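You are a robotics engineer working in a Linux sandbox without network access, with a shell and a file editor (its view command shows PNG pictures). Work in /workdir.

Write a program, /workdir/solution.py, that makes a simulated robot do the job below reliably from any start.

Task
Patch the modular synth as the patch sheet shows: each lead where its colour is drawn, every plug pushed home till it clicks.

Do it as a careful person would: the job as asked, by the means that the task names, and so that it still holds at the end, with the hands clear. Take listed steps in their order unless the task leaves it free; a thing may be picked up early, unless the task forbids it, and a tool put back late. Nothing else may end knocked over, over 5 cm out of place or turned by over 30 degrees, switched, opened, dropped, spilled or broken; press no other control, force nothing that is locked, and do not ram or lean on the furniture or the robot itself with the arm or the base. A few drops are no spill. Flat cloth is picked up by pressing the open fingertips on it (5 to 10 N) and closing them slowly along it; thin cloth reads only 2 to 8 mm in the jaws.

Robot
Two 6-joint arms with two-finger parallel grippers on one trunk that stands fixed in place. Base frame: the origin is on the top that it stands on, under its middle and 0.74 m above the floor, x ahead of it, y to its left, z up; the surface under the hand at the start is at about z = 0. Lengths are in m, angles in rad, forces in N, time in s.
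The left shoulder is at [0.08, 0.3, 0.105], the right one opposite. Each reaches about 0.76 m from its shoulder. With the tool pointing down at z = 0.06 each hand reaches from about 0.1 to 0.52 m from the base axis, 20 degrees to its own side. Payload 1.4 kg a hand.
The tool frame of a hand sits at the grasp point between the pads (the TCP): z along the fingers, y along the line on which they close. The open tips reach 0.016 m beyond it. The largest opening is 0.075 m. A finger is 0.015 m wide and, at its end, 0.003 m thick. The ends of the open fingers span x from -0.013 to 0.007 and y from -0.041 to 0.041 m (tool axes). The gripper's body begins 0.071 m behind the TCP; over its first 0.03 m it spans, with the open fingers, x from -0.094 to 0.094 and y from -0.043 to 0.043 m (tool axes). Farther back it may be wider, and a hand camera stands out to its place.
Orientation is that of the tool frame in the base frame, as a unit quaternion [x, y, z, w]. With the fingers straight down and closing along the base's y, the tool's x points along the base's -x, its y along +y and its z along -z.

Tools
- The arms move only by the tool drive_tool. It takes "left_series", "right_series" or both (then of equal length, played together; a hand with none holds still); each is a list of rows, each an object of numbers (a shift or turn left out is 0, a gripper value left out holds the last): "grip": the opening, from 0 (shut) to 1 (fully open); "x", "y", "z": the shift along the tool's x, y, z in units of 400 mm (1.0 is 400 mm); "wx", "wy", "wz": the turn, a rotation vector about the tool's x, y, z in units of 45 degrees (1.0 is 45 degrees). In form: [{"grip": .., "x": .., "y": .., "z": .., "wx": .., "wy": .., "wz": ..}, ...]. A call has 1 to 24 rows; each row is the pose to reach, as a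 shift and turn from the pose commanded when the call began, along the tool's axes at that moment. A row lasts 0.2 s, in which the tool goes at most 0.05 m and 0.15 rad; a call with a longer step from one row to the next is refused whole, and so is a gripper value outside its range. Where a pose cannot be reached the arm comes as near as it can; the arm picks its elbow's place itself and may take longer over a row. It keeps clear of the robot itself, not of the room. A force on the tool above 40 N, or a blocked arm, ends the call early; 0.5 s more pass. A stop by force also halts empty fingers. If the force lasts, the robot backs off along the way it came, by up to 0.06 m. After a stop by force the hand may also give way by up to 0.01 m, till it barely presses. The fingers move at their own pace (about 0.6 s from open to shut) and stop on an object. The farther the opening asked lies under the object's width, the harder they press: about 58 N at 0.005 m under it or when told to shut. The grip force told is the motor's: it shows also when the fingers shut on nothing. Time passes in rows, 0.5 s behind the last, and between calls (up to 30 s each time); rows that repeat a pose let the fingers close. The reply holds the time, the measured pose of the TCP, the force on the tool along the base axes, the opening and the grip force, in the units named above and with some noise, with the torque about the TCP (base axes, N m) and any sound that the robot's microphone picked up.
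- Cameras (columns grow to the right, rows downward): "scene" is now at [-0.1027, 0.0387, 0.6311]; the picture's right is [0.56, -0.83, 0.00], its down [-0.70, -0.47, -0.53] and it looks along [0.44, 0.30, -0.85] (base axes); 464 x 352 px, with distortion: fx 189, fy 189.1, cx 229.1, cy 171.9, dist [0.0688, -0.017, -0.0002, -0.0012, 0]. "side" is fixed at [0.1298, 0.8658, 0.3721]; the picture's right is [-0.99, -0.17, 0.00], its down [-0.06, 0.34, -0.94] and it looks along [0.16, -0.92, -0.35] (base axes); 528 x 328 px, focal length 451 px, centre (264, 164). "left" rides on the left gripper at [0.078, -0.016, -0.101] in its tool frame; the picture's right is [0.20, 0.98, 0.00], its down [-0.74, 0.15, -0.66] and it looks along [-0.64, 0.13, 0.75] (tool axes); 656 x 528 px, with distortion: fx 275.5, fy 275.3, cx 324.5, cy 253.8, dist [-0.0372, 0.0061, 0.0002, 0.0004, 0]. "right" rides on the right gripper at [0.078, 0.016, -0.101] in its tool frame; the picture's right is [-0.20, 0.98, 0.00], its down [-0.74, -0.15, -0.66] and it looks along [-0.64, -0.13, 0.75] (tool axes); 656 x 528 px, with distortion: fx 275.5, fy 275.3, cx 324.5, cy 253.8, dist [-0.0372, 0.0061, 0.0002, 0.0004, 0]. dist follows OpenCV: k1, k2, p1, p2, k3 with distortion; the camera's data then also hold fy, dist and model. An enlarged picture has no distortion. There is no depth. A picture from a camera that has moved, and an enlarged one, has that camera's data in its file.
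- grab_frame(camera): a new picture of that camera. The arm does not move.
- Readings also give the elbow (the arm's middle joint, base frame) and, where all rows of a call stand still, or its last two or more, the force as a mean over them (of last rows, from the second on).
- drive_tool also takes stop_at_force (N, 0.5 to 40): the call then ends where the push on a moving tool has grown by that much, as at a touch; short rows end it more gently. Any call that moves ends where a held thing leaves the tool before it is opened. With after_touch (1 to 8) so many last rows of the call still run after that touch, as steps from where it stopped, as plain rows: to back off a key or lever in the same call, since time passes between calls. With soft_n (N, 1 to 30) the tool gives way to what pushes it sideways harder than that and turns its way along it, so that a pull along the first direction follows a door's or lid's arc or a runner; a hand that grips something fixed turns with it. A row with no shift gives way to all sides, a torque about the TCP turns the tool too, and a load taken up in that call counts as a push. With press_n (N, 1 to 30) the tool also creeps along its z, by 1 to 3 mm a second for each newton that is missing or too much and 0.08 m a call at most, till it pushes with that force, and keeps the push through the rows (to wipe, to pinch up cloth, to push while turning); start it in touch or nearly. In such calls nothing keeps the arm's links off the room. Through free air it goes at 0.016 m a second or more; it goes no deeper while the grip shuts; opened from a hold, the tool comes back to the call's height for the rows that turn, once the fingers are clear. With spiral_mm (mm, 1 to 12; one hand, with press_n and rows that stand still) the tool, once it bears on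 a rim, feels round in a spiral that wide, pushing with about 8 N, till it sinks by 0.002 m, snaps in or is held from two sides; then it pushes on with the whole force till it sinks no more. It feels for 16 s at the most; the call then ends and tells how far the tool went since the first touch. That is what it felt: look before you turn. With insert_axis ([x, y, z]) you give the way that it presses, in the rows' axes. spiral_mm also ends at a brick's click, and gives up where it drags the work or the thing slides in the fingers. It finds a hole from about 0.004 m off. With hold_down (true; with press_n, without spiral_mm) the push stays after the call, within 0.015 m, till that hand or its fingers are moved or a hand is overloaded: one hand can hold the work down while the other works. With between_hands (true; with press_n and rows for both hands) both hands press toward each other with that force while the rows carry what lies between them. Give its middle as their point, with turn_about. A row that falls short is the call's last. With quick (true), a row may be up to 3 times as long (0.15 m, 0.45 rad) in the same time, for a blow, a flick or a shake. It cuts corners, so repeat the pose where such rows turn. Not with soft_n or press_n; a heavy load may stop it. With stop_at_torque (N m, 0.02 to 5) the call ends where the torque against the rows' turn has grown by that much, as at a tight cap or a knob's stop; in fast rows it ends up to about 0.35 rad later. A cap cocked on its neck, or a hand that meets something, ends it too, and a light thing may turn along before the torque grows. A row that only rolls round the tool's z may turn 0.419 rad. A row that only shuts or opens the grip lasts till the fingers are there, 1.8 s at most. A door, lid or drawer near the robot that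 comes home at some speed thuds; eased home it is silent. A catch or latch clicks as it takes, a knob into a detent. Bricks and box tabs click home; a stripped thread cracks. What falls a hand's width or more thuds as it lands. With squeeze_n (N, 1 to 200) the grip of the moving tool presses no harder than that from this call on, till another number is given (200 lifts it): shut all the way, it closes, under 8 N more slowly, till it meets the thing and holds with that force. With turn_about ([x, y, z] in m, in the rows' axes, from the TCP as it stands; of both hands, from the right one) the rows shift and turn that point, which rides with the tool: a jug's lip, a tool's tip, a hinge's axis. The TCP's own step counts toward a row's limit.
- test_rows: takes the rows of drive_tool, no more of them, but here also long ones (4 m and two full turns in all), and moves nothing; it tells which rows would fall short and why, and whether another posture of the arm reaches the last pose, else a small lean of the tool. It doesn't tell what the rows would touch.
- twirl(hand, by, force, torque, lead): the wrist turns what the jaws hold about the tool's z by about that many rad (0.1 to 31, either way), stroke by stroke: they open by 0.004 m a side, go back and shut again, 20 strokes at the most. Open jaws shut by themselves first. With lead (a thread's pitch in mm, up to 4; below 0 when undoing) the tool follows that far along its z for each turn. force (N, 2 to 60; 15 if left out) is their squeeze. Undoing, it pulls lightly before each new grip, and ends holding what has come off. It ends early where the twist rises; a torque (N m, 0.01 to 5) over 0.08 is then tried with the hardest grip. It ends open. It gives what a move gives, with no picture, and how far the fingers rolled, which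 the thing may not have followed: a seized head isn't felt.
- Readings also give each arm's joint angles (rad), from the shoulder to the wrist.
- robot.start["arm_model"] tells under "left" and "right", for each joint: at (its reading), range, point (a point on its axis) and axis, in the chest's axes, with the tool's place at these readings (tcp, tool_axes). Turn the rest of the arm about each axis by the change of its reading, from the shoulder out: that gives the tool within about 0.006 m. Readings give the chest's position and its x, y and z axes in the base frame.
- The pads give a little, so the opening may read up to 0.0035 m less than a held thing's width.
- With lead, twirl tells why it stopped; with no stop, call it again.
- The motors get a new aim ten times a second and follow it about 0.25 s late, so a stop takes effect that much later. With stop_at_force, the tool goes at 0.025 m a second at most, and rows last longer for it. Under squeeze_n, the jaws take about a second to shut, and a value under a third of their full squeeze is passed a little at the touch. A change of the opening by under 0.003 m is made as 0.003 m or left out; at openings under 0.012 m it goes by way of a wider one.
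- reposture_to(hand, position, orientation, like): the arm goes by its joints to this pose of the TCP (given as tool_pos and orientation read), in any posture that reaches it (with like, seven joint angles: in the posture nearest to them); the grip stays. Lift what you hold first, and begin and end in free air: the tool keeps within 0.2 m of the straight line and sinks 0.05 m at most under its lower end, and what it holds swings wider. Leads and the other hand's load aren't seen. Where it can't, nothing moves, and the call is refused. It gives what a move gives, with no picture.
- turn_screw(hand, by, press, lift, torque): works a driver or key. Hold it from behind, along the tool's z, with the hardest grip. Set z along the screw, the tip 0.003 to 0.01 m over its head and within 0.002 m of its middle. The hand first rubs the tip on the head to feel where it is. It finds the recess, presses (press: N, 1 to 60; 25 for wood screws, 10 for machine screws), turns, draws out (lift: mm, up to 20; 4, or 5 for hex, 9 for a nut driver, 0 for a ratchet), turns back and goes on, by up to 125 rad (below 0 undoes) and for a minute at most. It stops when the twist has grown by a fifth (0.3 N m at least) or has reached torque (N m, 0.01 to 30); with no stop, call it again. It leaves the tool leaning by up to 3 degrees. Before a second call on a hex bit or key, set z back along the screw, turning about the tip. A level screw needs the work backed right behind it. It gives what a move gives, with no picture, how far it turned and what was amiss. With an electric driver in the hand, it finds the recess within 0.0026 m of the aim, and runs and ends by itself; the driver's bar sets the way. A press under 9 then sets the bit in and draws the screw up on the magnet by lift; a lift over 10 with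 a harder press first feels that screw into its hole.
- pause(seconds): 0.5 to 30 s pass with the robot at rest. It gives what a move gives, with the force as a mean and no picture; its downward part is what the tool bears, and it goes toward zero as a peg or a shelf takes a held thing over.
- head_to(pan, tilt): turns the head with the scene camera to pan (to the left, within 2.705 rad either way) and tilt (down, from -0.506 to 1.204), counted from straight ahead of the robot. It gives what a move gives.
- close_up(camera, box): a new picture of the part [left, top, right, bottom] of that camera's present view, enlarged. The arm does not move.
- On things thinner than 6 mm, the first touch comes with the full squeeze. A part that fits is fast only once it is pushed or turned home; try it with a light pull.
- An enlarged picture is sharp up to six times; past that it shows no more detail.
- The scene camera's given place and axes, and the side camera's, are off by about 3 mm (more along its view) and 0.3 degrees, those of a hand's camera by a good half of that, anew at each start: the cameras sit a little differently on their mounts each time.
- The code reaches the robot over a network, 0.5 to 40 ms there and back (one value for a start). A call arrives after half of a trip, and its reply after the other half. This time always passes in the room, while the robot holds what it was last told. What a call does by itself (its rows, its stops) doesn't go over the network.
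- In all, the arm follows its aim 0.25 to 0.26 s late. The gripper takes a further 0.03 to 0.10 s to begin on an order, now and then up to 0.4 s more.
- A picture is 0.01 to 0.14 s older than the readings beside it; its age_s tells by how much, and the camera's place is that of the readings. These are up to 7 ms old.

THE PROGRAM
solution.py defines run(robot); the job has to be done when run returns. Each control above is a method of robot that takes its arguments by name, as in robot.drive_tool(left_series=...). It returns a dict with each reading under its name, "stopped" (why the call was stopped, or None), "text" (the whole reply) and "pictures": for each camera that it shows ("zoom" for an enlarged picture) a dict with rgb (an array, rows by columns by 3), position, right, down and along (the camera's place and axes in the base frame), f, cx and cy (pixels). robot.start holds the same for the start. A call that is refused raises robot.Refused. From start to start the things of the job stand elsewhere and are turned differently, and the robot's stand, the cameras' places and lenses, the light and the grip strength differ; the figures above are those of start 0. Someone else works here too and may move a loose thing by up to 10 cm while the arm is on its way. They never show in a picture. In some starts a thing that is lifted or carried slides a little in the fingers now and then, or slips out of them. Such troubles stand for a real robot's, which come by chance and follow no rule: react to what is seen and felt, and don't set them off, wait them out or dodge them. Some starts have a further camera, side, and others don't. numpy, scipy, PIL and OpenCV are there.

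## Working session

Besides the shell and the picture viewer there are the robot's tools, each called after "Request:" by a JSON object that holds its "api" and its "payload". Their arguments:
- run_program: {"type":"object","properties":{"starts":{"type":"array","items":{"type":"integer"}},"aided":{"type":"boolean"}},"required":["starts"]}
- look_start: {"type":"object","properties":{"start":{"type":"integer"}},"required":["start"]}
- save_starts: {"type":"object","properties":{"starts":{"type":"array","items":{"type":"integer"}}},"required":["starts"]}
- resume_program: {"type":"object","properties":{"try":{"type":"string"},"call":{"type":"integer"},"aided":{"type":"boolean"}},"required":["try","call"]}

Start 0 reads:
time_s: 0.0
left_tool_pos: [0.3992, 0.293, 0.1196]
left_orientation: [-0.003, 1.0, -0.009, 0.01]
left_ft_force: [-1.7, 1.0, 0.2]
left_ft_torque: [0.01, 0.05, -0.01]
left_gripper_width: 0.075
left_grip_force: 0.1
left_joint angles: [0.009, 0.417, 0.0, 1.337, 1.368, 1.553, 0.017]
left_elbow: [0.187, 0.2991, 0.3459]
right_tool_pos: [0.3989, -0.2932, 0.1225]
right_orientation: [0.004, 1.0, 0.01, -0.005]
right_ft_force: [0.3, -0.1, -0.6]
right_ft_torque: [-0.01, -0.03, -0.02]
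right_gripper_width: 0.075
right_grip_force: 0.1
right_joint angles: [0.009, 0.447, 0.0, 1.288, 1.417, 1.552, 0.016]
right_elbow: [0.1941, -0.299, 0.3429]
chest position: [-0.0001, -0.0, 0.1051]
chest axes: [[1.0, 0.0, 0.0], [0.0, 1.0, 0.0], [0.0, 0.0, 1.0]]
head pan, tilt: [0.593, 1.009]
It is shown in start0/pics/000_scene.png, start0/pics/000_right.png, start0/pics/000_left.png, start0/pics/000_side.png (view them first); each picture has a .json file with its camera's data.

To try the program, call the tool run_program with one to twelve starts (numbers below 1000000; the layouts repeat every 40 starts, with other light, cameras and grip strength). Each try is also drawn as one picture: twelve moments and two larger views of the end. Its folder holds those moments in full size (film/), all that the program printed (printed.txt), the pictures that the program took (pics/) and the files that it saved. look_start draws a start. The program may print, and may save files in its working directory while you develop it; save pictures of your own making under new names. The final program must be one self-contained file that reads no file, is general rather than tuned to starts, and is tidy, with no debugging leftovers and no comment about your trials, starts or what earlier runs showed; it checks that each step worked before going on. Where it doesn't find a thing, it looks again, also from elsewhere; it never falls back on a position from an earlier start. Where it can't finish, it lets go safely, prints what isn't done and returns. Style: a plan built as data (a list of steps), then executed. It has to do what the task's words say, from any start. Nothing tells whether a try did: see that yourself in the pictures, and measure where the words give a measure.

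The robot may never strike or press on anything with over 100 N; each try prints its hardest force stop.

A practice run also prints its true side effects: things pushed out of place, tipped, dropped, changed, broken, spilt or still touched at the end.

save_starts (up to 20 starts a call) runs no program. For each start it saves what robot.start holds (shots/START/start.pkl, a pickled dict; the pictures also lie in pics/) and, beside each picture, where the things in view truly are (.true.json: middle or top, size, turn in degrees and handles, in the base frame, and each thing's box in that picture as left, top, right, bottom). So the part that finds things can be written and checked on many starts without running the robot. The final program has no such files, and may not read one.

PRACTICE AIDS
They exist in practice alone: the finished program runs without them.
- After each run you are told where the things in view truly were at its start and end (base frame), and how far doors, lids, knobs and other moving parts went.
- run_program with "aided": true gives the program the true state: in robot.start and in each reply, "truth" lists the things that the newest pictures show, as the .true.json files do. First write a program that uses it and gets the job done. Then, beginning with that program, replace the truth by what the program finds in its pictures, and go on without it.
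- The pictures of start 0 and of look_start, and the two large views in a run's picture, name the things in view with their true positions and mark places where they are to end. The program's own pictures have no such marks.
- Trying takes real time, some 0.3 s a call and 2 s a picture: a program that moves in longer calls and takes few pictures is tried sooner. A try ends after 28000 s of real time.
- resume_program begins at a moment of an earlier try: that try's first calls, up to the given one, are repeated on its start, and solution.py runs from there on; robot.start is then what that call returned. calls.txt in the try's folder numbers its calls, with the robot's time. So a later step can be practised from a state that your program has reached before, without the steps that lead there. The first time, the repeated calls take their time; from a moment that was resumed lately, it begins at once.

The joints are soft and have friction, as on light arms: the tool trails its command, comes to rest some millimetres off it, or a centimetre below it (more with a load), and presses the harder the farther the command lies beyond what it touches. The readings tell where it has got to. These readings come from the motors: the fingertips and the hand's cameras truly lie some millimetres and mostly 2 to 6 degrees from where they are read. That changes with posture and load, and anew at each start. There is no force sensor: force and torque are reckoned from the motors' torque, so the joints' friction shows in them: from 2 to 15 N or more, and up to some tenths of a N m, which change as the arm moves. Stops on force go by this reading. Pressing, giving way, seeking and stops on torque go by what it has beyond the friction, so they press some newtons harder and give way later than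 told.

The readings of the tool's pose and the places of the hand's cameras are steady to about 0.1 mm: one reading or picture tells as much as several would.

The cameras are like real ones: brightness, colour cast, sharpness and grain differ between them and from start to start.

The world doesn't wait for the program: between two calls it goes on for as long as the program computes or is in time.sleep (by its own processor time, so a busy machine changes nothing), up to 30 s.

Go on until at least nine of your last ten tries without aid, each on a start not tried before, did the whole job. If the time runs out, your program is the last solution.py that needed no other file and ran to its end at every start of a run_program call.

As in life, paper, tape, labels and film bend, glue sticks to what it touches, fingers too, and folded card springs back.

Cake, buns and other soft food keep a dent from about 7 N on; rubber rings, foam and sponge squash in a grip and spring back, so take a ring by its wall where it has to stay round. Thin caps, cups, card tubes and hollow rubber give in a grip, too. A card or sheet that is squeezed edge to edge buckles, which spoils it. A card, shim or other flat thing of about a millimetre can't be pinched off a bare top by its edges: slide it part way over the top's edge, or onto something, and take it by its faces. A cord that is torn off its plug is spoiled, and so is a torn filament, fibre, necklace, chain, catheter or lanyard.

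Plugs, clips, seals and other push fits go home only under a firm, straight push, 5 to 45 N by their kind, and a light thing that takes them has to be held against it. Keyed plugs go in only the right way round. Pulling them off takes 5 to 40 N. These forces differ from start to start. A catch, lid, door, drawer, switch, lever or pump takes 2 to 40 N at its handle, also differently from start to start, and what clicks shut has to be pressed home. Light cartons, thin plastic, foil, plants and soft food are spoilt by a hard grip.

```bash
cd /workdir; ls -laR . | head -50; cat start0/pics/*.json | head -150; nproc; free -g; python3 -c "import cv2, scipy, numpy; print(cv2.__version__, scipy.__version__, numpy.__version__)"
```

```text
.:
total 16
drwxr-xr-x  4 agent agent 4096 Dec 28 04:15 .
drwxr-xr-x 22 root  root  4096 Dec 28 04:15 ..
drwxr-xr-x  2 agent agent 4096 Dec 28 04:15 pics
drwxr-xr-x  3 agent agent 4096 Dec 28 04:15 start0

./pics:
total 8
drwxr-xr-x 2 agent agent 4096 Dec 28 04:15 .
drwxr-xr-x 4 agent agent 4096 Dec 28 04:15 ..

./start0:
total 12
drwxr-xr-x 3 agent agent 4096 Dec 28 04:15 .
drwxr-xr-x 4 agent agent 4096 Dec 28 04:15 ..
drwxr-xr-x 2 agent agent 4096 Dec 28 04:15 pics

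./start0/pics:
total 1548
drwxr-xr-x 2 agent agent   4096 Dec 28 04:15 .
drwxr-xr-x 3 agent agent   4096 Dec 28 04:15 ..
-rw-r--r-- 1 agent agent    274 Jan  1  1970 000_left.json
-rw-r--r-- 1 agent agent 544638 Jan  1  1970 000_left.png
-rw-r--r-- 1 agent agent    278 Jan  1  1970 000_right.json
-rw-r--r-- 1 agent agent 453395 Jan  1  1970 000_right.png
-rw-r--r-- 1 agent agent    276 Jan  1  1970 000_scene.json
-rw-r--r-- 1 agent agent 246259 Jan  1  1970 000_scene.png
-rw-r--r-- 1 agent agent    199 Jan  1  1970 000_side.json
-rw-r--r-- 1 agent agent 310036 Jan  1  1970 000_side.png
{"position": [0.3183, 0.2787, 0.2189], "right": [-0.2101, 0.9775, -0.0208], "down": [0.7246, 0.17, 0.6679], "along": [0.6563, 0.1252, -0.744], "f": 275.5, "cx": 324.5, "cy": 253.8, "fy": 275.3, "dist": [-0.0372, 0.0061, 0.0002, 0.0004, 0], "model": "radial", "age_s": 0.013}{"position": [0.3223, -0.2785, 0.2241], "right": [0.2097, 0.9776, 0.0162], "down": [0.7442, -0.1704, 0.6459], "along": [0.6342, -0.1234, -0.7632], "f": 275.5, "cx": 324.5, "cy": 253.8, "fy": 275.3, "dist": [-0.0372, 0.0061, 0.0002, 0.0004, 0], "model": "radial", "age_s": 0.039}{"position": [-0.1027, 0.0387, 0.6311], "right": [0.5599, -0.8286, 0.0], "down": [-0.7015, -0.474, -0.5322], "along": [0.4409, 0.298, -0.8466], "f": 189.0, "cx": 229.1, "cy": 171.9, "fy": 189.1, "dist": [0.0688, -0.017, -0.0002, -0.0012, 0], "model": "radial", "age_s": 0.035}{"position": [0.1298, 0.8658, 0.3721], "right": [-0.9854, -0.1703, 0.0], "down": [-0.0594, 0.3435, -0.9373], "along": [0.1596, -0.9236, -0.3486], "f": 450.6, "cx": 264.0, "cy": 164.0, "age_s": 0.071}2
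               total        used        free      shared  buff/cache   available
Mem:               3           0           3           0           0           3
Swap:              0           0           0
4.12.0 1.16.1 2.3.5
```

View /workdir/start0/pics/000_scene.png

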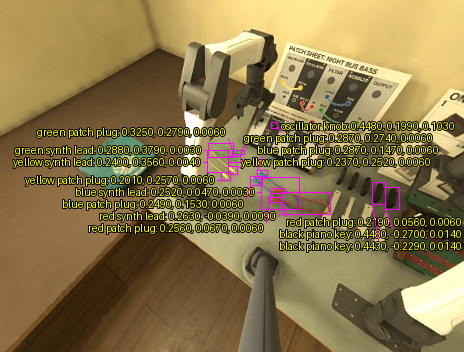

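View /workdir/start0/pics/000_right.png

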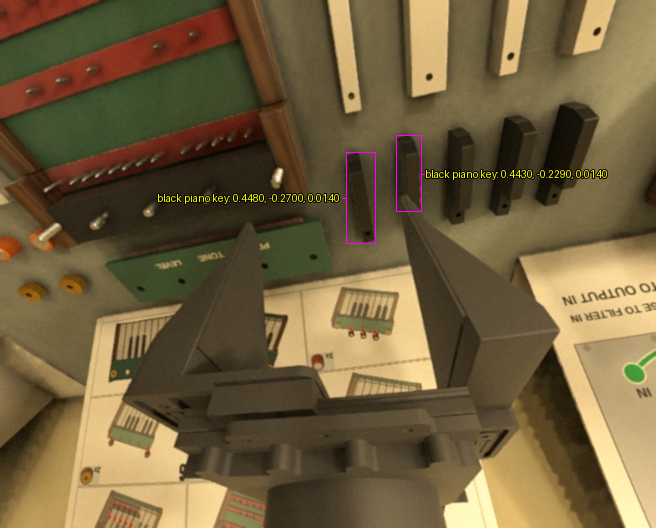

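View /workdir/start0/pics/000_left.png

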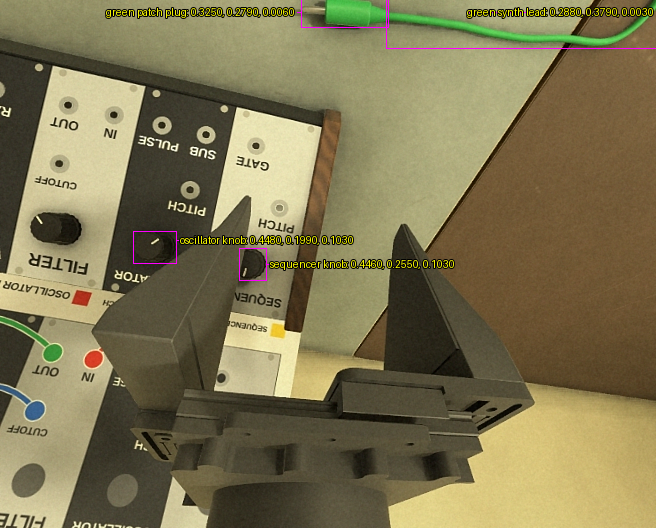

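View /workdir/start0/pics/000_side.png

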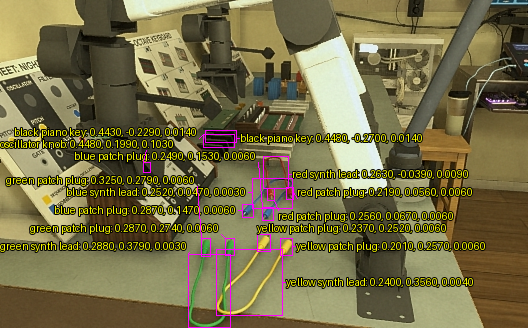

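Request:
{"api": "save_starts", "payload": {"starts": [0,1,2,3,4,5,6,7,8,9,10,11,12,13,14,15,16,17,18,19]}}

```text
shots/0: start.pkl, pics/000_scene.true.json, pics/000_right.true.json, pics/000_left.true.json, pics/000_side.true.json
shots/1: start.pkl, pics/000_scene.true.json, pics/000_right.true.json, pics/000_left.true.json, pics/000_side.true.json
shots/2: start.pkl, pics/000_scene.true.json, pics/000_right.true.json, pics/000_left.true.json, pics/000_side.true.json
shots/3: start.pkl, pics/000_scene.true.json, pics/000_right.true.json, pics/000_left.true.json, pics/000_side.true.json
shots/4: start.pkl, pics/000_scene.true.json, pics/000_right.true.json, pics/000_left.true.json, pics/000_side.true.json
shots/5: start.pkl, pics/000_scene.true.json, pics/000_right.true.json, pics/000_left.true.json, pics/000_side.true.json
shots/6: start.pkl, pics/000_scene.true.json, pics/000_right.true.json, pics/000_left.true.json, pics/000_side.true.json
shots/7: start.pkl, pics/000_scene.true.json, pics/000_right.true.json, pics/000_left.true.json, pics/000_side.true.json
shots/8: start.pkl, pics/000_scene.true.json, pics/000_right.true.json, pics/000_left.true.json, pics/000_side.true.json
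shots/9: start.pkl, pics/000_scene.true.json, pics/000_right.true.json, pics/000_left.true.json, pics/000_side.true.json
shots/10: start.pkl, pics/000_scene.true.json, pics/000_right.true.json, pics/000_left.true.json, pics/000_side.true.json
shots/11: start.pkl, pics/000_scene.true.json, pics/000_right.true.json, pics/000_left.true.json, pics/000_side.true.json
shots/12: start.pkl, pics/000_scene.true.json, pics/000_right.true.json, pics/000_left.true.json, pics/000_side.true.json
shots/13: start.pkl, pics/000_scene.true.json, pics/000_right.true.json, pics/000_left.true.json, pics/000_side.true.json
shots/14: start.pkl, pics/000_scene.true.json, pics/000_right.true.json, pics/000_left.true.json, pics/000_side.true.json
shots/15: start.pkl, pics/000_scene.true.json, pics/000_right.true.json, pics/000_left.true.json, pics/000_side.true.json
shots/16: start.pkl, pics/000_scene.true.json, pics/000_right.true.json, pics/000_left.true.json, pics/000_side.true.json
shots/17: start.pkl, pics/000_scene.true.json, pics/000_right.true.json, pics/000_left.true.json, pics/000_side.true.json
shots/18: start.pkl, pics/000_scene.true.json, pics/000_right.true.json, pics/000_left.true.json, pics/000_side.true.json
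shots/19: start.pkl, pics/000_scene.true.json, pics/000_right.true.json, pics/000_left.true.json, pics/000_side.true.json
```

```bash
cd /workdir; ls -R shots/0; cat shots/0/pics/000_scene.true.json; echo; cat shots/0/pics/000_left.true.json; python3 -c "
import pickle
d=pickle.load(open('shots/0/start.pkl','rb'))
for k,v in d.items():
    if k=='pictures':
        for c,p in v.items(): print(c,{a:(b if a!='rgb' else b.shape) for a,b in p.items()})
    else: print(k,':',v)
"
```

```text
shots/0:
pics
start.pkl

shots/0/pics:
000_left.json
000_left.png
000_left.true.json
000_right.json
000_right.png
000_right.true.json
000_scene.json
000_scene.png
000_scene.true.json
000_side.json
000_side.png
000_side.true.json
{"time_s": 0.0, "things": [{"name": "yellow synth lead", "centre": [0.24, 0.356, 0.004], "corners": [[0.241, 0.274, 0.006], [0.266, 0.42, 0.005], [0.242, 0.426, 0.007], [0.205, 0.28, 0.005]], "top_z": 0.007, "box": [207, 150, 228, 172]}, {"name": "yellow patch plug", "centre": [0.201, 0.257, 0.006], "size": [0.012, 0.012, 0.05], "yaw": -11.0, "tilt": 90, "foot_top_z": [-0.001, 0.012], "box": [221, 172, 230, 180]}, {"name": "yellow patch plug", "centre": [0.237, 0.252, 0.006], "size": [0.012, 0.012, 0.05], "yaw": -9.0, "tilt": 90, "foot_top_z": [-0.001, 0.012], "box": [228, 166, 237, 174]}, {"name": "red synth lead", "centre": [0.263, -0.039, 0.009], "corners": [[0.268, -0.108, 0.019], [0.294, -0.098, 0.016], [0.263, 0.045, 0.006], [0.226, 0.034, 0.006]], "top_z": 0.02, "box": [282, 192, 330, 214]}, {"name": "red patch plug", "centre": [0.219, 0.056, 0.006], "size": [0.012, 0.012, 0.05], "yaw": -7.0, "tilt": 90, "foot_top_z": [0.0, 0.012], "box": [268, 197, 282, 202]}, {"name": "red patch plug", "centre": [0.256, 0.067, 0.006], "size": [0.012, 0.012, 0.05], "yaw":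 -173.0, "tilt": 90, "foot_top_z": [0.0, 0.012], "box": [270, 188, 284, 193]}, {"name": "blue synth lead", "centre": [0.252, 0.047, 0.003], "corners": [[0.256, -0.018, 0.002], [0.283, 0.124, 0.006], [0.245, 0.13, 0.006], [0.227, -0.015, 0.002]], "top_z": 0.006, "box": [261, 177, 299, 209]}, {"name": "blue patch plug", "centre": [0.249, 0.153, 0.006], "size": [0.012, 0.012, 0.05], "yaw": 6.0, "tilt": 90, "foot_top_z": [0.0, 0.012], "box": [250, 176, 262, 185]}, {"name": "blue patch plug", "centre": [0.287, 0.147, 0.006], "size": [0.012, 0.012, 0.05], "yaw": 69.0, "tilt": 90, "foot_top_z": [0.0, 0.012], "box": [257, 170, 267, 178]}, {"name": "green synth lead", "centre": [0.288, 0.379, 0.003], "corners": [[0.283, 0.297, 0.006], [0.321, 0.302, 0.006], [0.292, 0.445, 0.002], [0.259, 0.439, 0.002]], "top_z": 0.006, "box": [208, 143, 233, 157]}, {"name": "green patch plug", "centre": [0.287, 0.274, 0.006], "size": [0.012, 0.012, 0.05], "yaw": -172.0, "tilt": 90, "foot_top_z": [0.0, 0.012], "box": [228, 156, 240, 162]}, {"name": "green patch plug", "centre": [0.325, 0.279, 0.006], "size": [0.012, 0.012, 0.05], "yaw": 15.0, "tilt": 90, "foot_top_z": [0.0, 0.012], "box": [232, 150, 244, 154]}, {"name": "sequencer knob", "centre": [0.446, 0.255, 0.103], "handles": [[0.445, 0.255, 0.104]], "moves": "turns", "axis": [0.71, 0.01, -0.71], "pivot": [0.451, 0.255, 0.098], "now": 141.3, "shut_open": [0.0, 270.0]}, {"name": "oscillator knob", "centre": [0.448, 0.199, 0.103], "handles": [[0.447, 0.199, 0.104]], "moves": "turns", "axis": [0.71, 0.01, -0.71], "pivot": [0.452, 0.199, 0.098], "now": 0.0, "shut_open": [0.0, 270.0], "box": [271, 122, 277, 128]}, {"name": "black piano key", "centre": [0.448, -0.27, 0.014], "size": [0.011, 0.082, 0.028], "yaw": -89.0, "tilt": 0, "foot_top_z": [0.0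, 0.028], "box": [385, 187, 399, 209]}, {"name": "black piano key", "centre": [0.443, -0.229, 0.014], "size": [0.011, 0.082, 0.028], "yaw": -90.0, "tilt": 0, "foot_top_z": [0.0, 0.028], "box": [372, 182, 385, 204]}]}
{"time_s": 0.0, "things": [{"name": "yellow synth lead", "centre": [0.24, 0.356, 0.004], "corners": [[0.241, 0.274, 0.006], [0.266, 0.42, 0.005], [0.242, 0.426, 0.007], [0.205, 0.28, 0.005]], "top_z": 0.007}, {"name": "yellow patch plug", "centre": [0.201, 0.257, 0.006], "size": [0.012, 0.012, 0.05], "yaw": -11.0, "tilt": 90, "foot_top_z": [-0.001, 0.012]}, {"name": "yellow patch plug", "centre": [0.237, 0.252, 0.006], "size": [0.012, 0.012, 0.05], "yaw": -9.0, "tilt": 90, "foot_top_z": [-0.001, 0.012]}, {"name": "red synth lead", "centre": [0.263, -0.039, 0.009], "corners": [[0.268, -0.108, 0.019], [0.294, -0.098, 0.016], [0.263, 0.045, 0.006], [0.226, 0.034, 0.006]], "top_z": 0.02}, {"name": "red patch plug", "centre": [0.219, 0.056, 0.006], "size": [0.012, 0.012, 0.05], "yaw": -7.0, "tilt": 90, "foot_top_z": [0.0, 0.012]}, {"name": "red patch plug", "centre": [0.256, 0.067, 0.006], "size": [0.012, 0.012, 0.05], "yaw": -173.0, "tilt": 90, "foot_top_z": [0.0, 0.012]}, {"name": "blue synth lead", "centre": [0.252, 0.047, 0.003], "corners": [[0.256, -0.018, 0.002], [0.283, 0.124, 0.006], [0.245, 0.13, 0.006], [0.227, -0.015, 0.002]], "top_z": 0.006}, {"name": "blue patch plug", "centre": [0.249, 0.153, 0.006], "size": [0.012, 0.012, 0.05], "yaw": 6.0, "tilt": 90, "foot_top_z": [0.0, 0.012]}, {"name": "blue patch plug", "centre": [0.287, 0.147, 0.006], "size": [0.012, 0.012, 0.05], "yaw": 69.0, "tilt": 90, "foot_top_z": [0.0, 0.012]}, {"name": "green synth lead", "centre": [0.288, 0.379, 0.003], "corners": [[0.283, 0.297, 0.006], [0.321, 0.302, 0.006], [0.292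, 0.445, 0.002], [0.259, 0.439, 0.002]], "top_z": 0.006, "box": [386, -27, 668, 48]}, {"name": "green patch plug", "centre": [0.287, 0.274, 0.006], "size": [0.012, 0.012, 0.05], "yaw": -172.0, "tilt": 90, "foot_top_z": [0.0, 0.012]}, {"name": "green patch plug", "centre": [0.325, 0.279, 0.006], "size": [0.012, 0.012, 0.05], "yaw": 15.0, "tilt": 90, "foot_top_z": [0.0, 0.012], "box": [301, -2, 388, 27]}, {"name": "sequencer knob", "centre": [0.446, 0.255, 0.103], "handles": [[0.445, 0.255, 0.104]], "moves": "turns", "axis": [0.71, 0.01, -0.71], "pivot": [0.451, 0.255, 0.098], "now": 141.3, "shut_open": [0.0, 270.0], "box": [239, 248, 266, 280]}, {"name": "oscillator knob", "centre": [0.448, 0.199, 0.103], "handles": [[0.447, 0.199, 0.104]], "moves": "turns", "axis": [0.71, 0.01, -0.71], "pivot": [0.452, 0.199, 0.098], "now": 0.0, "shut_open": [0.0, 270.0], "box": [133, 231, 176, 263]}, {"name": "black piano key", "centre": [0.448, -0.27, 0.014], "size": [0.011, 0.082, 0.028], "yaw": -89.0, "tilt": 0, "foot_top_z": [0.0, 0.028]}, {"name": "black piano key", "centre": [0.443, -0.229, 0.014], "size": [0.011, 0.082, 0.028], "yaw": -90.0, "tilt": 0, "foot_top_z": [0.0, 0.028]}]}stopped : None
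text : time_s: 0.0
left_tool_pos: [0.3992, 0.293, 0.1196]
left_orientation: [-0.003, 1.0, -0.009, 0.01]
left_ft_force: [-1.7, 1.0, 0.2]
left_ft_torque: [0.01, 0.05, -0.01]
left_gripper_width: 0.075
left_grip_force: 0.1
left_joint angles: [0.009, 0.417, 0.0, 1.337, 1.368, 1.553, 0.017]
left_elbow: [0.187, 0.2991, 0.3459]
right_tool_pos: [0.3989, -0.2932, 0.1225]
right_orientation: [0.004, 1.0, 0.01, -0.005]
right_ft_force: [0.3, -0.1, -0.6]
right_ft_torque: [-0.01, -0.03, -0.02]
right_gripper_width: 0.075
right_grip_force: 0.1
right_joint angles: [0.009, 0.447, 0.0, 1.288, 1.417, 1.552, 0.016]
right_elbow: [0.1941, -0.299, 0.3429]
chest position: [-0.0001, -0.0, 0.1051]
chest axes: [[1.0, 0.0, 0.0], [0.0, 1.0, 0.0], [0.0, 0.0, 1.0]]
head pan, tilt: [0.593, 1.009]
time_s : 0.0
left_tool_pos : [0.3992, 0.293, 0.1196]
left_orientation : [-0.003, 1.0, -0.009, 0.01]
left_ft_force : [-1.7, 1.0, 0.2]
left_ft_torque : [0.01, 0.05, -0.01]
left_gripper_width : 0.075
left_grip_force : 0.1
left_joint angles : [0.009, 0.417, 0.0, 1.337, 1.368, 1.553, 0.017]
left_elbow : [0.187, 0.2991, 0.3459]
right_tool_pos : [0.3989, -0.2932, 0.1225]
right_orientation : [0.004, 1.0, 0.01, -0.005]
right_ft_force : [0.3, -0.1, -0.6]
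right_ft_torque : [-0.01, -0.03, -0.02]
right_gripper_width : 0.075
right_grip_force : 0.1
right_joint angles : [0.009, 0.447, 0.0, 1.288, 1.417, 1.552, 0.016]
right_elbow : [0.1941, -0.299, 0.3429]
chest position : [-0.0001, -0.0, 0.1051]
chest axes : [[1.0, 0.0, 0.0], [0.0, 1.0, 0.0], [0.0, 0.0, 1.0]]
head pan, tilt : [0.593, 1.009]
scene {'position': array([-0.1027,  0.0387,  0.6311]), 'right': array([ 0.5599, -0.8286,  0.    ]), 'down': array([-0.7015, -0.474 , -0.5322]), 'along': array([ 0.4409,  0.298 , -0.8466]), 'f': 189.0, 'cx': 229.1, 'cy': 171.9, 'fy': 189.1, 'dist': array([ 0.0688, -0.017 , -0.0002, -0.0012,  0.    ]), 'model': 'radial', 'age_s': 0.035, 'rgb': (352, 464, 3)}
right {'position': array([ 0.3223, -0.2785,  0.2241]), 'right': array([0.2097, 0.9776, 0.0162]), 'down': array([ 0.7442, -0.1704,  0.6459]), 'along': array([ 0.6342, -0.1234, -0.7632]), 'f': 275.5, 'cx': 324.5, 'cy': 253.8, 'fy': 275.3, 'dist': array([-0.0372,  0.0061,  0.0002,  0.0004,  0.    ]), 'model': 'radial', 'age_s': 0.039, 'rgb': (528, 656, 3)}
left {'position': array([0.3183, 0.2787, 0.2189]), 'right': array([-0.2101,  0.9775, -0.0208]), 'down': array([0.7246, 0.17  , 0.6679]), 'along': array([ 0.6563,  0.1252, -0.744 ]), 'f': 275.5, 'cx': 324.5, 'cy': 253.8, 'fy': 275.3, 'dist': array([-0.0372,  0.0061,  0.0002,  0.0004,  0.    ]), 'model': 'radial', 'age_s': 0.013, 'rgb': (528, 656, 3)}
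side {'position': array([0.1298, 0.8658, 0.3721]), 'right': array([-0.9854, -0.1703,  0.    ]), 'down': array([-0.0594,  0.3435, -0.9373]), 'along': array([ 0.1596, -0.9236, -0.3486]), 'f': 450.6, 'cx': 264.0, 'cy': 164.0, 'age_s': 0.071, 'rgb': (328, 528, 3)}
arm_model : {'left': {'at': [0.00942, 0.41696, 0.0, 1.33727, 1.36851, 1.55387, 0.01693], 'range': [[-2.58309, 3.01942], [-1.53589, 2.05949], [0.0, 0.0], [0.03491, 3.05433], [-1.53589, 1.53589], [0.03491, 3.10669], [-2.05949, 2.05949]], 'point': [[0.06, 0.3, -0.0409], [0.08, 0.2998, 0.0], [0.08, 0.2998, 0.0], [0.1869, 0.2988, 0.2414], [0.4387, 0.2964, 0.2557], [0.4796, 0.296, 0.1825], [0.4408, 0.2958, 0.1464]], 'axis': [[0.0, 0.0, -1.0], [0.0094, 1.0, 0.0], [0.0, 0.0, 0.0], [0.0094, 1.0, 0.0], [0.0094, 1.0, 0.0], [0.9998, -0.0094, 0.0187], [-0.0186, 0.0171, 0.9997]], 'slides': [False, False, False, False, False, False, False], 'tcp': [0.3992, 0.2932, 0.0147], 'tool_axes': [[-0.9998, -0.0075, -0.0185], [-0.0072, 0.9998, -0.0173], [0.0186, -0.0171, -0.9997]]}, 'right': {'at': [0.0089, 0.4468, 0.0, 1.2884, 1.41686, 1.55177, 0.01571], 'range': [[-2.58309, 3.01942], [-1.53589, 2.05949], [0.0, 0.0], [0.03491, 3.05433], [-1.53589, 1.53589], [0.03491, 3.10669], [-2.05949, 2.05949]], 'point': [[0.06, -0.3, -0.0409], [0.08, -0.2998, 0.0], [0.08, -0.2998, 0.0], [0.1941, -0.2988, 0.2381], [0.4456, -0.2965, 0.2572], [0.4843, -0.2962, 0.1828], [0.4444, -0.2959, 0.1479]], 'axis': [[0.0, 0.0, 1.0], [-0.009, 1.0, 0.0], [0.0, 0.0, 0.0], [-0.009, 1.0, 0.0], [-0.009, 1.0, 0.0], [-0.9999, -0.009, 0.0106], [-0.0108, 0.0188, -0.9998]], 'slides': [False, False, False, False, False, False, False], 'tcp': [0.399, -0.2931, 0.0174], 'tool_axes': [[-0.9999, 0.0068, 0.0109], [0.007, 0.9998, 0.0188], [-0.0108, 0.0188, -0.9998]]}}
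```

Request:
{"api": "save_starts", "payload": {"starts": [20,21,22,23,24,25,26,27,28,29,30,31,32,33,34,35,36,37,38,39]}}

```text
shots/20: start.pkl, pics/000_scene.true.json, pics/000_right.true.json, pics/000_left.true.json, pics/000_side.true.json
shots/21: start.pkl, pics/000_scene.true.json, pics/000_right.true.json, pics/000_left.true.json, pics/000_side.true.json
shots/22: start.pkl, pics/000_scene.true.json, pics/000_right.true.json, pics/000_left.true.json, pics/000_side.true.json
shots/23: start.pkl, pics/000_scene.true.json, pics/000_right.true.json, pics/000_left.true.json, pics/000_side.true.json
shots/24: start.pkl, pics/000_scene.true.json, pics/000_right.true.json, pics/000_left.true.json, pics/000_side.true.json
shots/25: start.pkl, pics/000_scene.true.json, pics/000_right.true.json, pics/000_left.true.json, pics/000_side.true.json
shots/26: start.pkl, pics/000_scene.true.json, pics/000_right.true.json, pics/000_left.true.json, pics/000_side.true.json
shots/27: start.pkl, pics/000_scene.true.json, pics/000_right.true.json, pics/000_left.true.json, pics/000_side.true.json
shots/28: start.pkl, pics/000_scene.true.json, pics/000_right.true.json, pics/000_left.true.json, pics/000_side.true.json
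shots/29: start.pkl, pics/000_scene.true.json, pics/000_right.true.json, pics/000_left.true.json, pics/000_side.true.json
shots/30: start.pkl, pics/000_scene.true.json, pics/000_right.true.json, pics/000_left.true.json, pics/000_side.true.json
shots/31: start.pkl, pics/000_scene.true.json, pics/000_right.true.json, pics/000_left.true.json, pics/000_side.true.json
shots/32: start.pkl, pics/000_scene.true.json, pics/000_right.true.json, pics/000_left.true.json, pics/000_side.true.json
shots/33: start.pkl, pics/000_scene.true.json, pics/000_right.true.json, pics/000_left.true.json, pics/000_side.true.json
shots/34: start.pkl, pics/000_scene.true.json, pics/000_right.true.json, pics/000_left.true.json, pics/000_side.true.json
shots/35: start.pkl, pics/000_scene.true.json, pics/000_right.true.json, pics/000_left.true.json, pics/000_side.true.json
shots/36: start.pkl, pics/000_scene.true.json, pics/000_right.true.json, pics/000_left.true.json, pics/000_side.true.json
shots/37: start.pkl, pics/000_scene.true.json, pics/000_right.true.json, pics/000_left.true.json, pics/000_side.true.json
shots/38: start.pkl, pics/000_scene.true.json, pics/000_right.true.json, pics/000_left.true.json, pics/000_side.true.json
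shots/39: start.pkl, pics/000_scene.true.json, pics/000_right.true.json, pics/000_left.true.json, pics/000_side.true.json
```

```bash
cd /workdir; mkdir -p dev/v; cat > dev/mont.py <<'EOF'
import pickle, numpy as np, cv2, sys
def load(s): return pickle.load(open(f'/workdir/shots/{s}/start.pkl','rb'))
def mont(imgs, cols, size=None, labels=None):
    out=[]
    for i,im in enumerate(imgs):
        if size: 
            s=min(size[0]/im.shape[1], size[1]/im.shape[0])
            im=cv2.resize(im,None,fx=s,fy=s,interpolation=cv2.INTER_CUBIC if s>1 else cv2.INTER_AREA)
            c=np.zeros((size[1],size[0],3),np.uint8); c[:im.shape[0],:im.shape[1]]=im[:size[1],:size[0]]; im=c
        else: im=im.copy()
        if labels: cv2.putText(im,str(labels[i]),(5,20),cv2.FONT_HERSHEY_SIMPLEX,0.6,(255,0,255),2)
        out.append(im)
    while len(out)%cols: out.append(np.zeros_like(out[0]))
    return np.vstack([np.hstack(out[i:i+cols]) for i in range(0,len(out),cols)])
def save(p,im): cv2.imwrite(p,cv2.cvtColor(im,cv2.COLOR_RGB2BGR))
if __name__=='__main__':
    for k in range(0,40,12):
        ss=list(range(k,min(40,k+12)))
        save(f'/workdir/dev/v/scene_{k}.png',mont([load(s)['pictures']['scene']['rgb'] for s in ss],4,(464,352),ss))
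    for s in range(40):
        d=load(s); print(s,{c:(p['rgb'].shape[:2],p['f']) for c,p in d['pictures'].items()}, d['head pan, tilt'], d['left_tool_pos'], d['right_tool_pos'], d['chest position'])
EOF
python3 dev/mont.py
```

```text
0 {'scene': ((352, 464), 189.0), 'right': ((528, 656), 275.5), 'left': ((528, 656), 275.5), 'side': ((328, 528), 450.6)} [0.593, 1.009] [0.3992, 0.293, 0.1196] [0.3989, -0.2932, 0.1225] [-0.0001, -0.0, 0.1051]
1 {'scene': ((352, 464), 201.9), 'right': ((528, 656), 275.5), 'left': ((528, 656), 275.5), 'side': ((328, 528), 450.6)} [0.29, 1.019] [0.3993, 0.2924, 0.1165] [0.4013, -0.2927, 0.123] [0.0, 0.0001, 0.105]
2 {'scene': ((352, 464), 195.8), 'right': ((528, 656), 275.5), 'left': ((528, 656), 275.5), 'side': ((328, 528), 450.6)} [0.382, 0.838] [0.3967, 0.2933, 0.1183] [0.4005, -0.2921, 0.1225] [0.0001, 0.0002, 0.105]
3 {'scene': ((352, 464), 197.6), 'right': ((528, 656), 275.5), 'left': ((528, 656), 275.5), 'side': ((328, 528), 365.8)} [0.564, 1.061] [0.4, 0.2925, 0.1222] [0.3996, -0.2919, 0.1228] [0.0001, 0.0003, 0.1049]
4 {'scene': ((352, 464), 215.2), 'right': ((528, 656), 275.5), 'left': ((528, 656), 275.5), 'side': ((328, 528), 372.2)} [0.379, 0.913] [0.398, 0.2926, 0.1124] [0.3997, -0.292, 0.1224] [-0.0, 0.0002, 0.1048]
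5 {'scene': ((352, 464), 211.6), 'right': ((528, 656), 275.5), 'left': ((528, 656), 275.5), 'side': ((328, 528), 450.6)} [0.396, 0.876] [0.3959, 0.2919, 0.1236] [0.3998, -0.2939, 0.1224] [-0.0, -0.0001, 0.1048]
6 {'scene': ((352, 464), 186.7), 'right': ((528, 656), 275.5), 'left': ((528, 656), 275.5), 'side': ((328, 528), 450.6)} [0.668, 1.054] [0.3985, 0.2927, 0.1158] [0.4006, -0.2932, 0.1226] [0.0, -0.0001, 0.1051]
7 {'scene': ((352, 464), 172.3), 'right': ((528, 656), 275.5), 'left': ((528, 656), 275.5), 'side': ((328, 528), 450.6)} [0.515, 1.162] [0.3987, 0.2922, 0.1154] [0.3996, -0.2927, 0.1229] [-0.0002, -0.0001, 0.105]
8 {'scene': ((352, 464), 224.8), 'right': ((528, 656), 275.5), 'left': ((528, 656), 275.5), 'side': ((328, 528), 450.6)} [0.538, 0.915] [0.3991, 0.2924, 0.1156] [0.3998, -0.2925, 0.1228] [0.0, -0.0001, 0.1048]
9 {'scene': ((352, 464), 204.4), 'right': ((528, 656), 275.5), 'left': ((528, 656), 275.5), 'side': ((328, 528), 450.6)} [0.469, 0.995] [0.4065, 0.2927, 0.1247] [0.3996, -0.2927, 0.1227] [0.0003, -0.0, 0.105]
10 {'scene': ((352, 464), 208.7), 'right': ((528, 656), 275.5), 'left': ((528, 656), 275.5), 'side': ((328, 528), 450.6)} [0.517, 1.002] [0.4015, 0.2916, 0.1238] [0.3991, -0.2928, 0.1228] [0.0001, 0.0001, 0.105]
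11 {'scene': ((352, 464), 239.0), 'right': ((528, 656), 275.5), 'left': ((528, 656), 275.5), 'side': ((328, 528), 445.6)} [0.202, 1.004] [0.3983, 0.2919, 0.1173] [0.399, -0.2928, 0.1228] [-0.0, -0.0, 0.105]
12 {'scene': ((352, 464), 190.7), 'right': ((528, 656), 275.5), 'left': ((528, 656), 275.5), 'side': ((328, 528), 381.5)} [0.7, 0.96] [0.3982, 0.2919, 0.1157] [0.3991, -0.2928, 0.1229] [0.0001, -0.0002, 0.1051]
13 {'scene': ((352, 464), 186.0), 'right': ((528, 656), 275.5), 'left': ((528, 656), 275.5), 'side': ((328, 528), 450.6)} [0.195, 0.93] [0.4004, 0.2912, 0.1164] [0.3999, -0.2929, 0.1222] [-0.0, -0.0001, 0.105]
14 {'scene': ((352, 464), 215.0), 'right': ((528, 656), 275.5), 'left': ((528, 656), 275.5), 'side': ((328, 528), 450.6)} [0.45, 0.838] [0.4001, 0.2913, 0.1147] [0.4, -0.2919, 0.1221] [-0.0001, -0.0, 0.1049]
15 {'scene': ((352, 464), 195.7), 'right': ((528, 656), 275.5), 'left': ((528, 656), 275.5), 'side': ((328, 528), 398.9)} [0.148, 1.047] [0.3982, 0.2926, 0.1087] [0.4165, -0.2912, 0.1311] [-0.0, -0.0, 0.1049]
16 {'scene': ((352, 464), 201.5), 'right': ((528, 656), 275.5), 'left': ((528, 656), 275.5), 'side': ((328, 528), 450.6)} [0.398, 0.925] [0.4001, 0.2917, 0.1149] [0.4003, -0.2927, 0.1223] [-0.0001, -0.0002, 0.1051]
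17 {'scene': ((352, 464), 182.5), 'right': ((528, 656), 275.5), 'left': ((528, 656), 275.5), 'side': ((328, 528), 450.6)} [0.579, 0.993] [0.3996, 0.2926, 0.115] [0.3989, -0.2926, 0.123] [-0.0001, -0.0002, 0.105]
18 {'scene': ((352, 464), 175.3), 'right': ((528, 656), 275.5), 'left': ((528, 656), 275.5), 'side': ((328, 528), 420.0)} [0.578, 1.094] [0.4004, 0.2912, 0.1165] [0.3995, -0.2933, 0.1232] [-0.0001, 0.0001, 0.1049]
19 {'scene': ((352, 464), 199.9), 'right': ((528, 656), 275.5), 'left': ((528, 656), 275.5), 'side': ((328, 528), 450.6)} [0.176, 1.023] [0.3986, 0.2921, 0.1156] [0.4003, -0.2917, 0.1224] [-0.0, 0.0, 0.1049]
20 {'scene': ((352, 464), 221.9), 'right': ((528, 656), 275.5), 'left': ((528, 656), 275.5), 'side': ((328, 528), 450.6)} [0.407, 1.084] [0.3979, 0.293, 0.1148] [0.3986, -0.2933, 0.1222] [-0.0, 0.0, 0.1049]
21 {'scene': ((352, 464), 210.0), 'right': ((528, 656), 275.5), 'left': ((528, 656), 275.5), 'side': ((328, 528), 450.6)} [0.511, 0.855] [0.3991, 0.2921, 0.116] [0.4002, -0.2926, 0.1229] [-0.0, -0.0001, 0.1049]
22 {'scene': ((352, 464), 206.7), 'right': ((528, 656), 275.5), 'left': ((528, 656), 275.5), 'side': ((328, 528), 450.6)} [0.585, 0.977] [0.399, 0.2922, 0.1206] [0.3973, -0.2933, 0.1262] [0.0, -0.0001, 0.1049]
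23 {'scene': ((352, 464), 191.0), 'right': ((528, 656), 275.5), 'left': ((528, 656), 275.5), 'side': ((328, 528), 450.6)} [0.298, 1.08] [0.4004, 0.2917, 0.1188] [0.3996, -0.2934, 0.1221] [0.0002, -0.0002, 0.1048]
24 {'scene': ((352, 464), 187.7), 'right': ((528, 656), 275.5), 'left': ((528, 656), 275.5), 'side': ((328, 528), 450.6)} [0.204, 0.862] [0.3981, 0.292, 0.1155] [0.3998, -0.2943, 0.1225] [-0.0001, -0.0002, 0.1049]
25 {'scene': ((352, 464), 189.9), 'right': ((528, 656), 275.5), 'left': ((528, 656), 275.5), 'side': ((328, 528), 446.9)} [0.234, 0.852] [0.4001, 0.2919, 0.1158] [0.3989, -0.2928, 0.1227] [-0.0, -0.0001, 0.1049]
26 {'scene': ((352, 464), 237.3), 'right': ((528, 656), 275.5), 'left': ((528, 656), 275.5), 'side': ((328, 528), 450.6)} [0.269, 0.901] [0.3992, 0.2914, 0.1147] [0.3994, -0.2935, 0.1227] [-0.0001, 0.0, 0.105]
27 {'scene': ((352, 464), 180.0), 'right': ((528, 656), 275.5), 'left': ((528, 656), 275.5), 'side': ((328, 528), 450.6)} [0.623, 0.918] [0.3992, 0.2924, 0.1157] [0.401, -0.2941, 0.1227] [0.0, -0.0001, 0.105]
28 {'scene': ((352, 464), 173.9), 'right': ((528, 656), 275.5), 'left': ((528, 656), 275.5), 'side': ((328, 528), 450.6)} [0.154, 0.836] [0.3989, 0.2924, 0.1151] [0.3989, -0.2925, 0.1227] [0.0001, 0.0001, 0.1051]
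29 {'scene': ((352, 464), 174.5), 'right': ((528, 656), 275.5), 'left': ((528, 656), 275.5), 'side': ((328, 528), 450.6)} [0.351, 0.866] [0.4, 0.2913, 0.1154] [0.4009, -0.2925, 0.1219] [-0.0, -0.0001, 0.105]
30 {'scene': ((352, 464), 208.6), 'right': ((528, 656), 275.5), 'left': ((528, 656), 275.5), 'side': ((328, 528), 450.6)} [0.122, 0.976] [0.3988, 0.2929, 0.1159] [0.4002, -0.2932, 0.1225] [-0.0001, -0.0, 0.105]
31 {'scene': ((352, 464), 200.7), 'right': ((528, 656), 275.5), 'left': ((528, 656), 275.5), 'side': ((328, 528), 395.1)} [0.504, 1.054] [0.4006, 0.2925, 0.1183] [0.3995, -0.2932, 0.1242] [0.0, 0.0, 0.1048]
32 {'scene': ((352, 464), 230.9), 'right': ((528, 656), 275.5), 'left': ((528, 656), 275.5), 'side': ((328, 528), 450.6)} [0.291, 0.955] [0.3994, 0.2921, 0.116] [0.399, -0.2917, 0.1226] [0.0002, -0.0002, 0.1051]
33 {'scene': ((352, 464), 182.4), 'right': ((528, 656), 275.5), 'left': ((528, 656), 275.5), 'side': ((328, 528), 450.6)} [0.614, 1.03] [0.3991, 0.2926, 0.1155] [0.3999, -0.2923, 0.1223] [-0.0002, -0.0001, 0.1051]
34 {'scene': ((352, 464), 184.7), 'right': ((528, 656), 275.5), 'left': ((528, 656), 275.5), 'side': ((328, 528), 450.6)} [0.419, 0.794] [0.4001, 0.2927, 0.1153] [0.3999, -0.293, 0.1232] [-0.0001, -0.0001, 0.105]
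35 {'scene': ((352, 464), 178.5), 'right': ((528, 656), 275.5), 'left': ((528, 656), 275.5), 'side': ((328, 528), 450.6)} [0.499, 0.85] [0.3982, 0.2923, 0.1153] [0.4008, -0.2928, 0.1225] [0.0001, -0.0001, 0.1051]
36 {'scene': ((352, 464), 219.6), 'right': ((528, 656), 275.5), 'left': ((528, 656), 275.5), 'side': ((328, 528), 450.6)} [0.377, 0.948] [0.399, 0.2928, 0.1152] [0.3999, -0.2922, 0.1226] [-0.0, -0.0001, 0.1048]
37 {'scene': ((352, 464), 221.1), 'right': ((528, 656), 275.5), 'left': ((528, 656), 275.5), 'side': ((328, 528), 450.6)} [0.192, 1.021] [0.398, 0.2916, 0.1166] [0.3997, -0.293, 0.1229] [-0.0001, -0.0001, 0.105]
38 {'scene': ((352, 464), 203.6), 'right': ((528, 656), 275.5), 'left': ((528, 656), 275.5), 'side': ((328, 528), 450.6)} [0.565, 1.061] [0.3991, 0.2924, 0.1149] [0.3985, -0.2924, 0.1224] [0.0001, -0.0001, 0.1049]
39 {'scene': ((352, 464), 212.4), 'right': ((528, 656), 275.5), 'left': ((528, 656), 275.5), 'side': ((328, 528), 450.6)} [0.335, 0.998] [0.3997, 0.2922, 0.1152] [0.4, -0.2919, 0.1224] [0.0, 0.0001, 0.1052]
```

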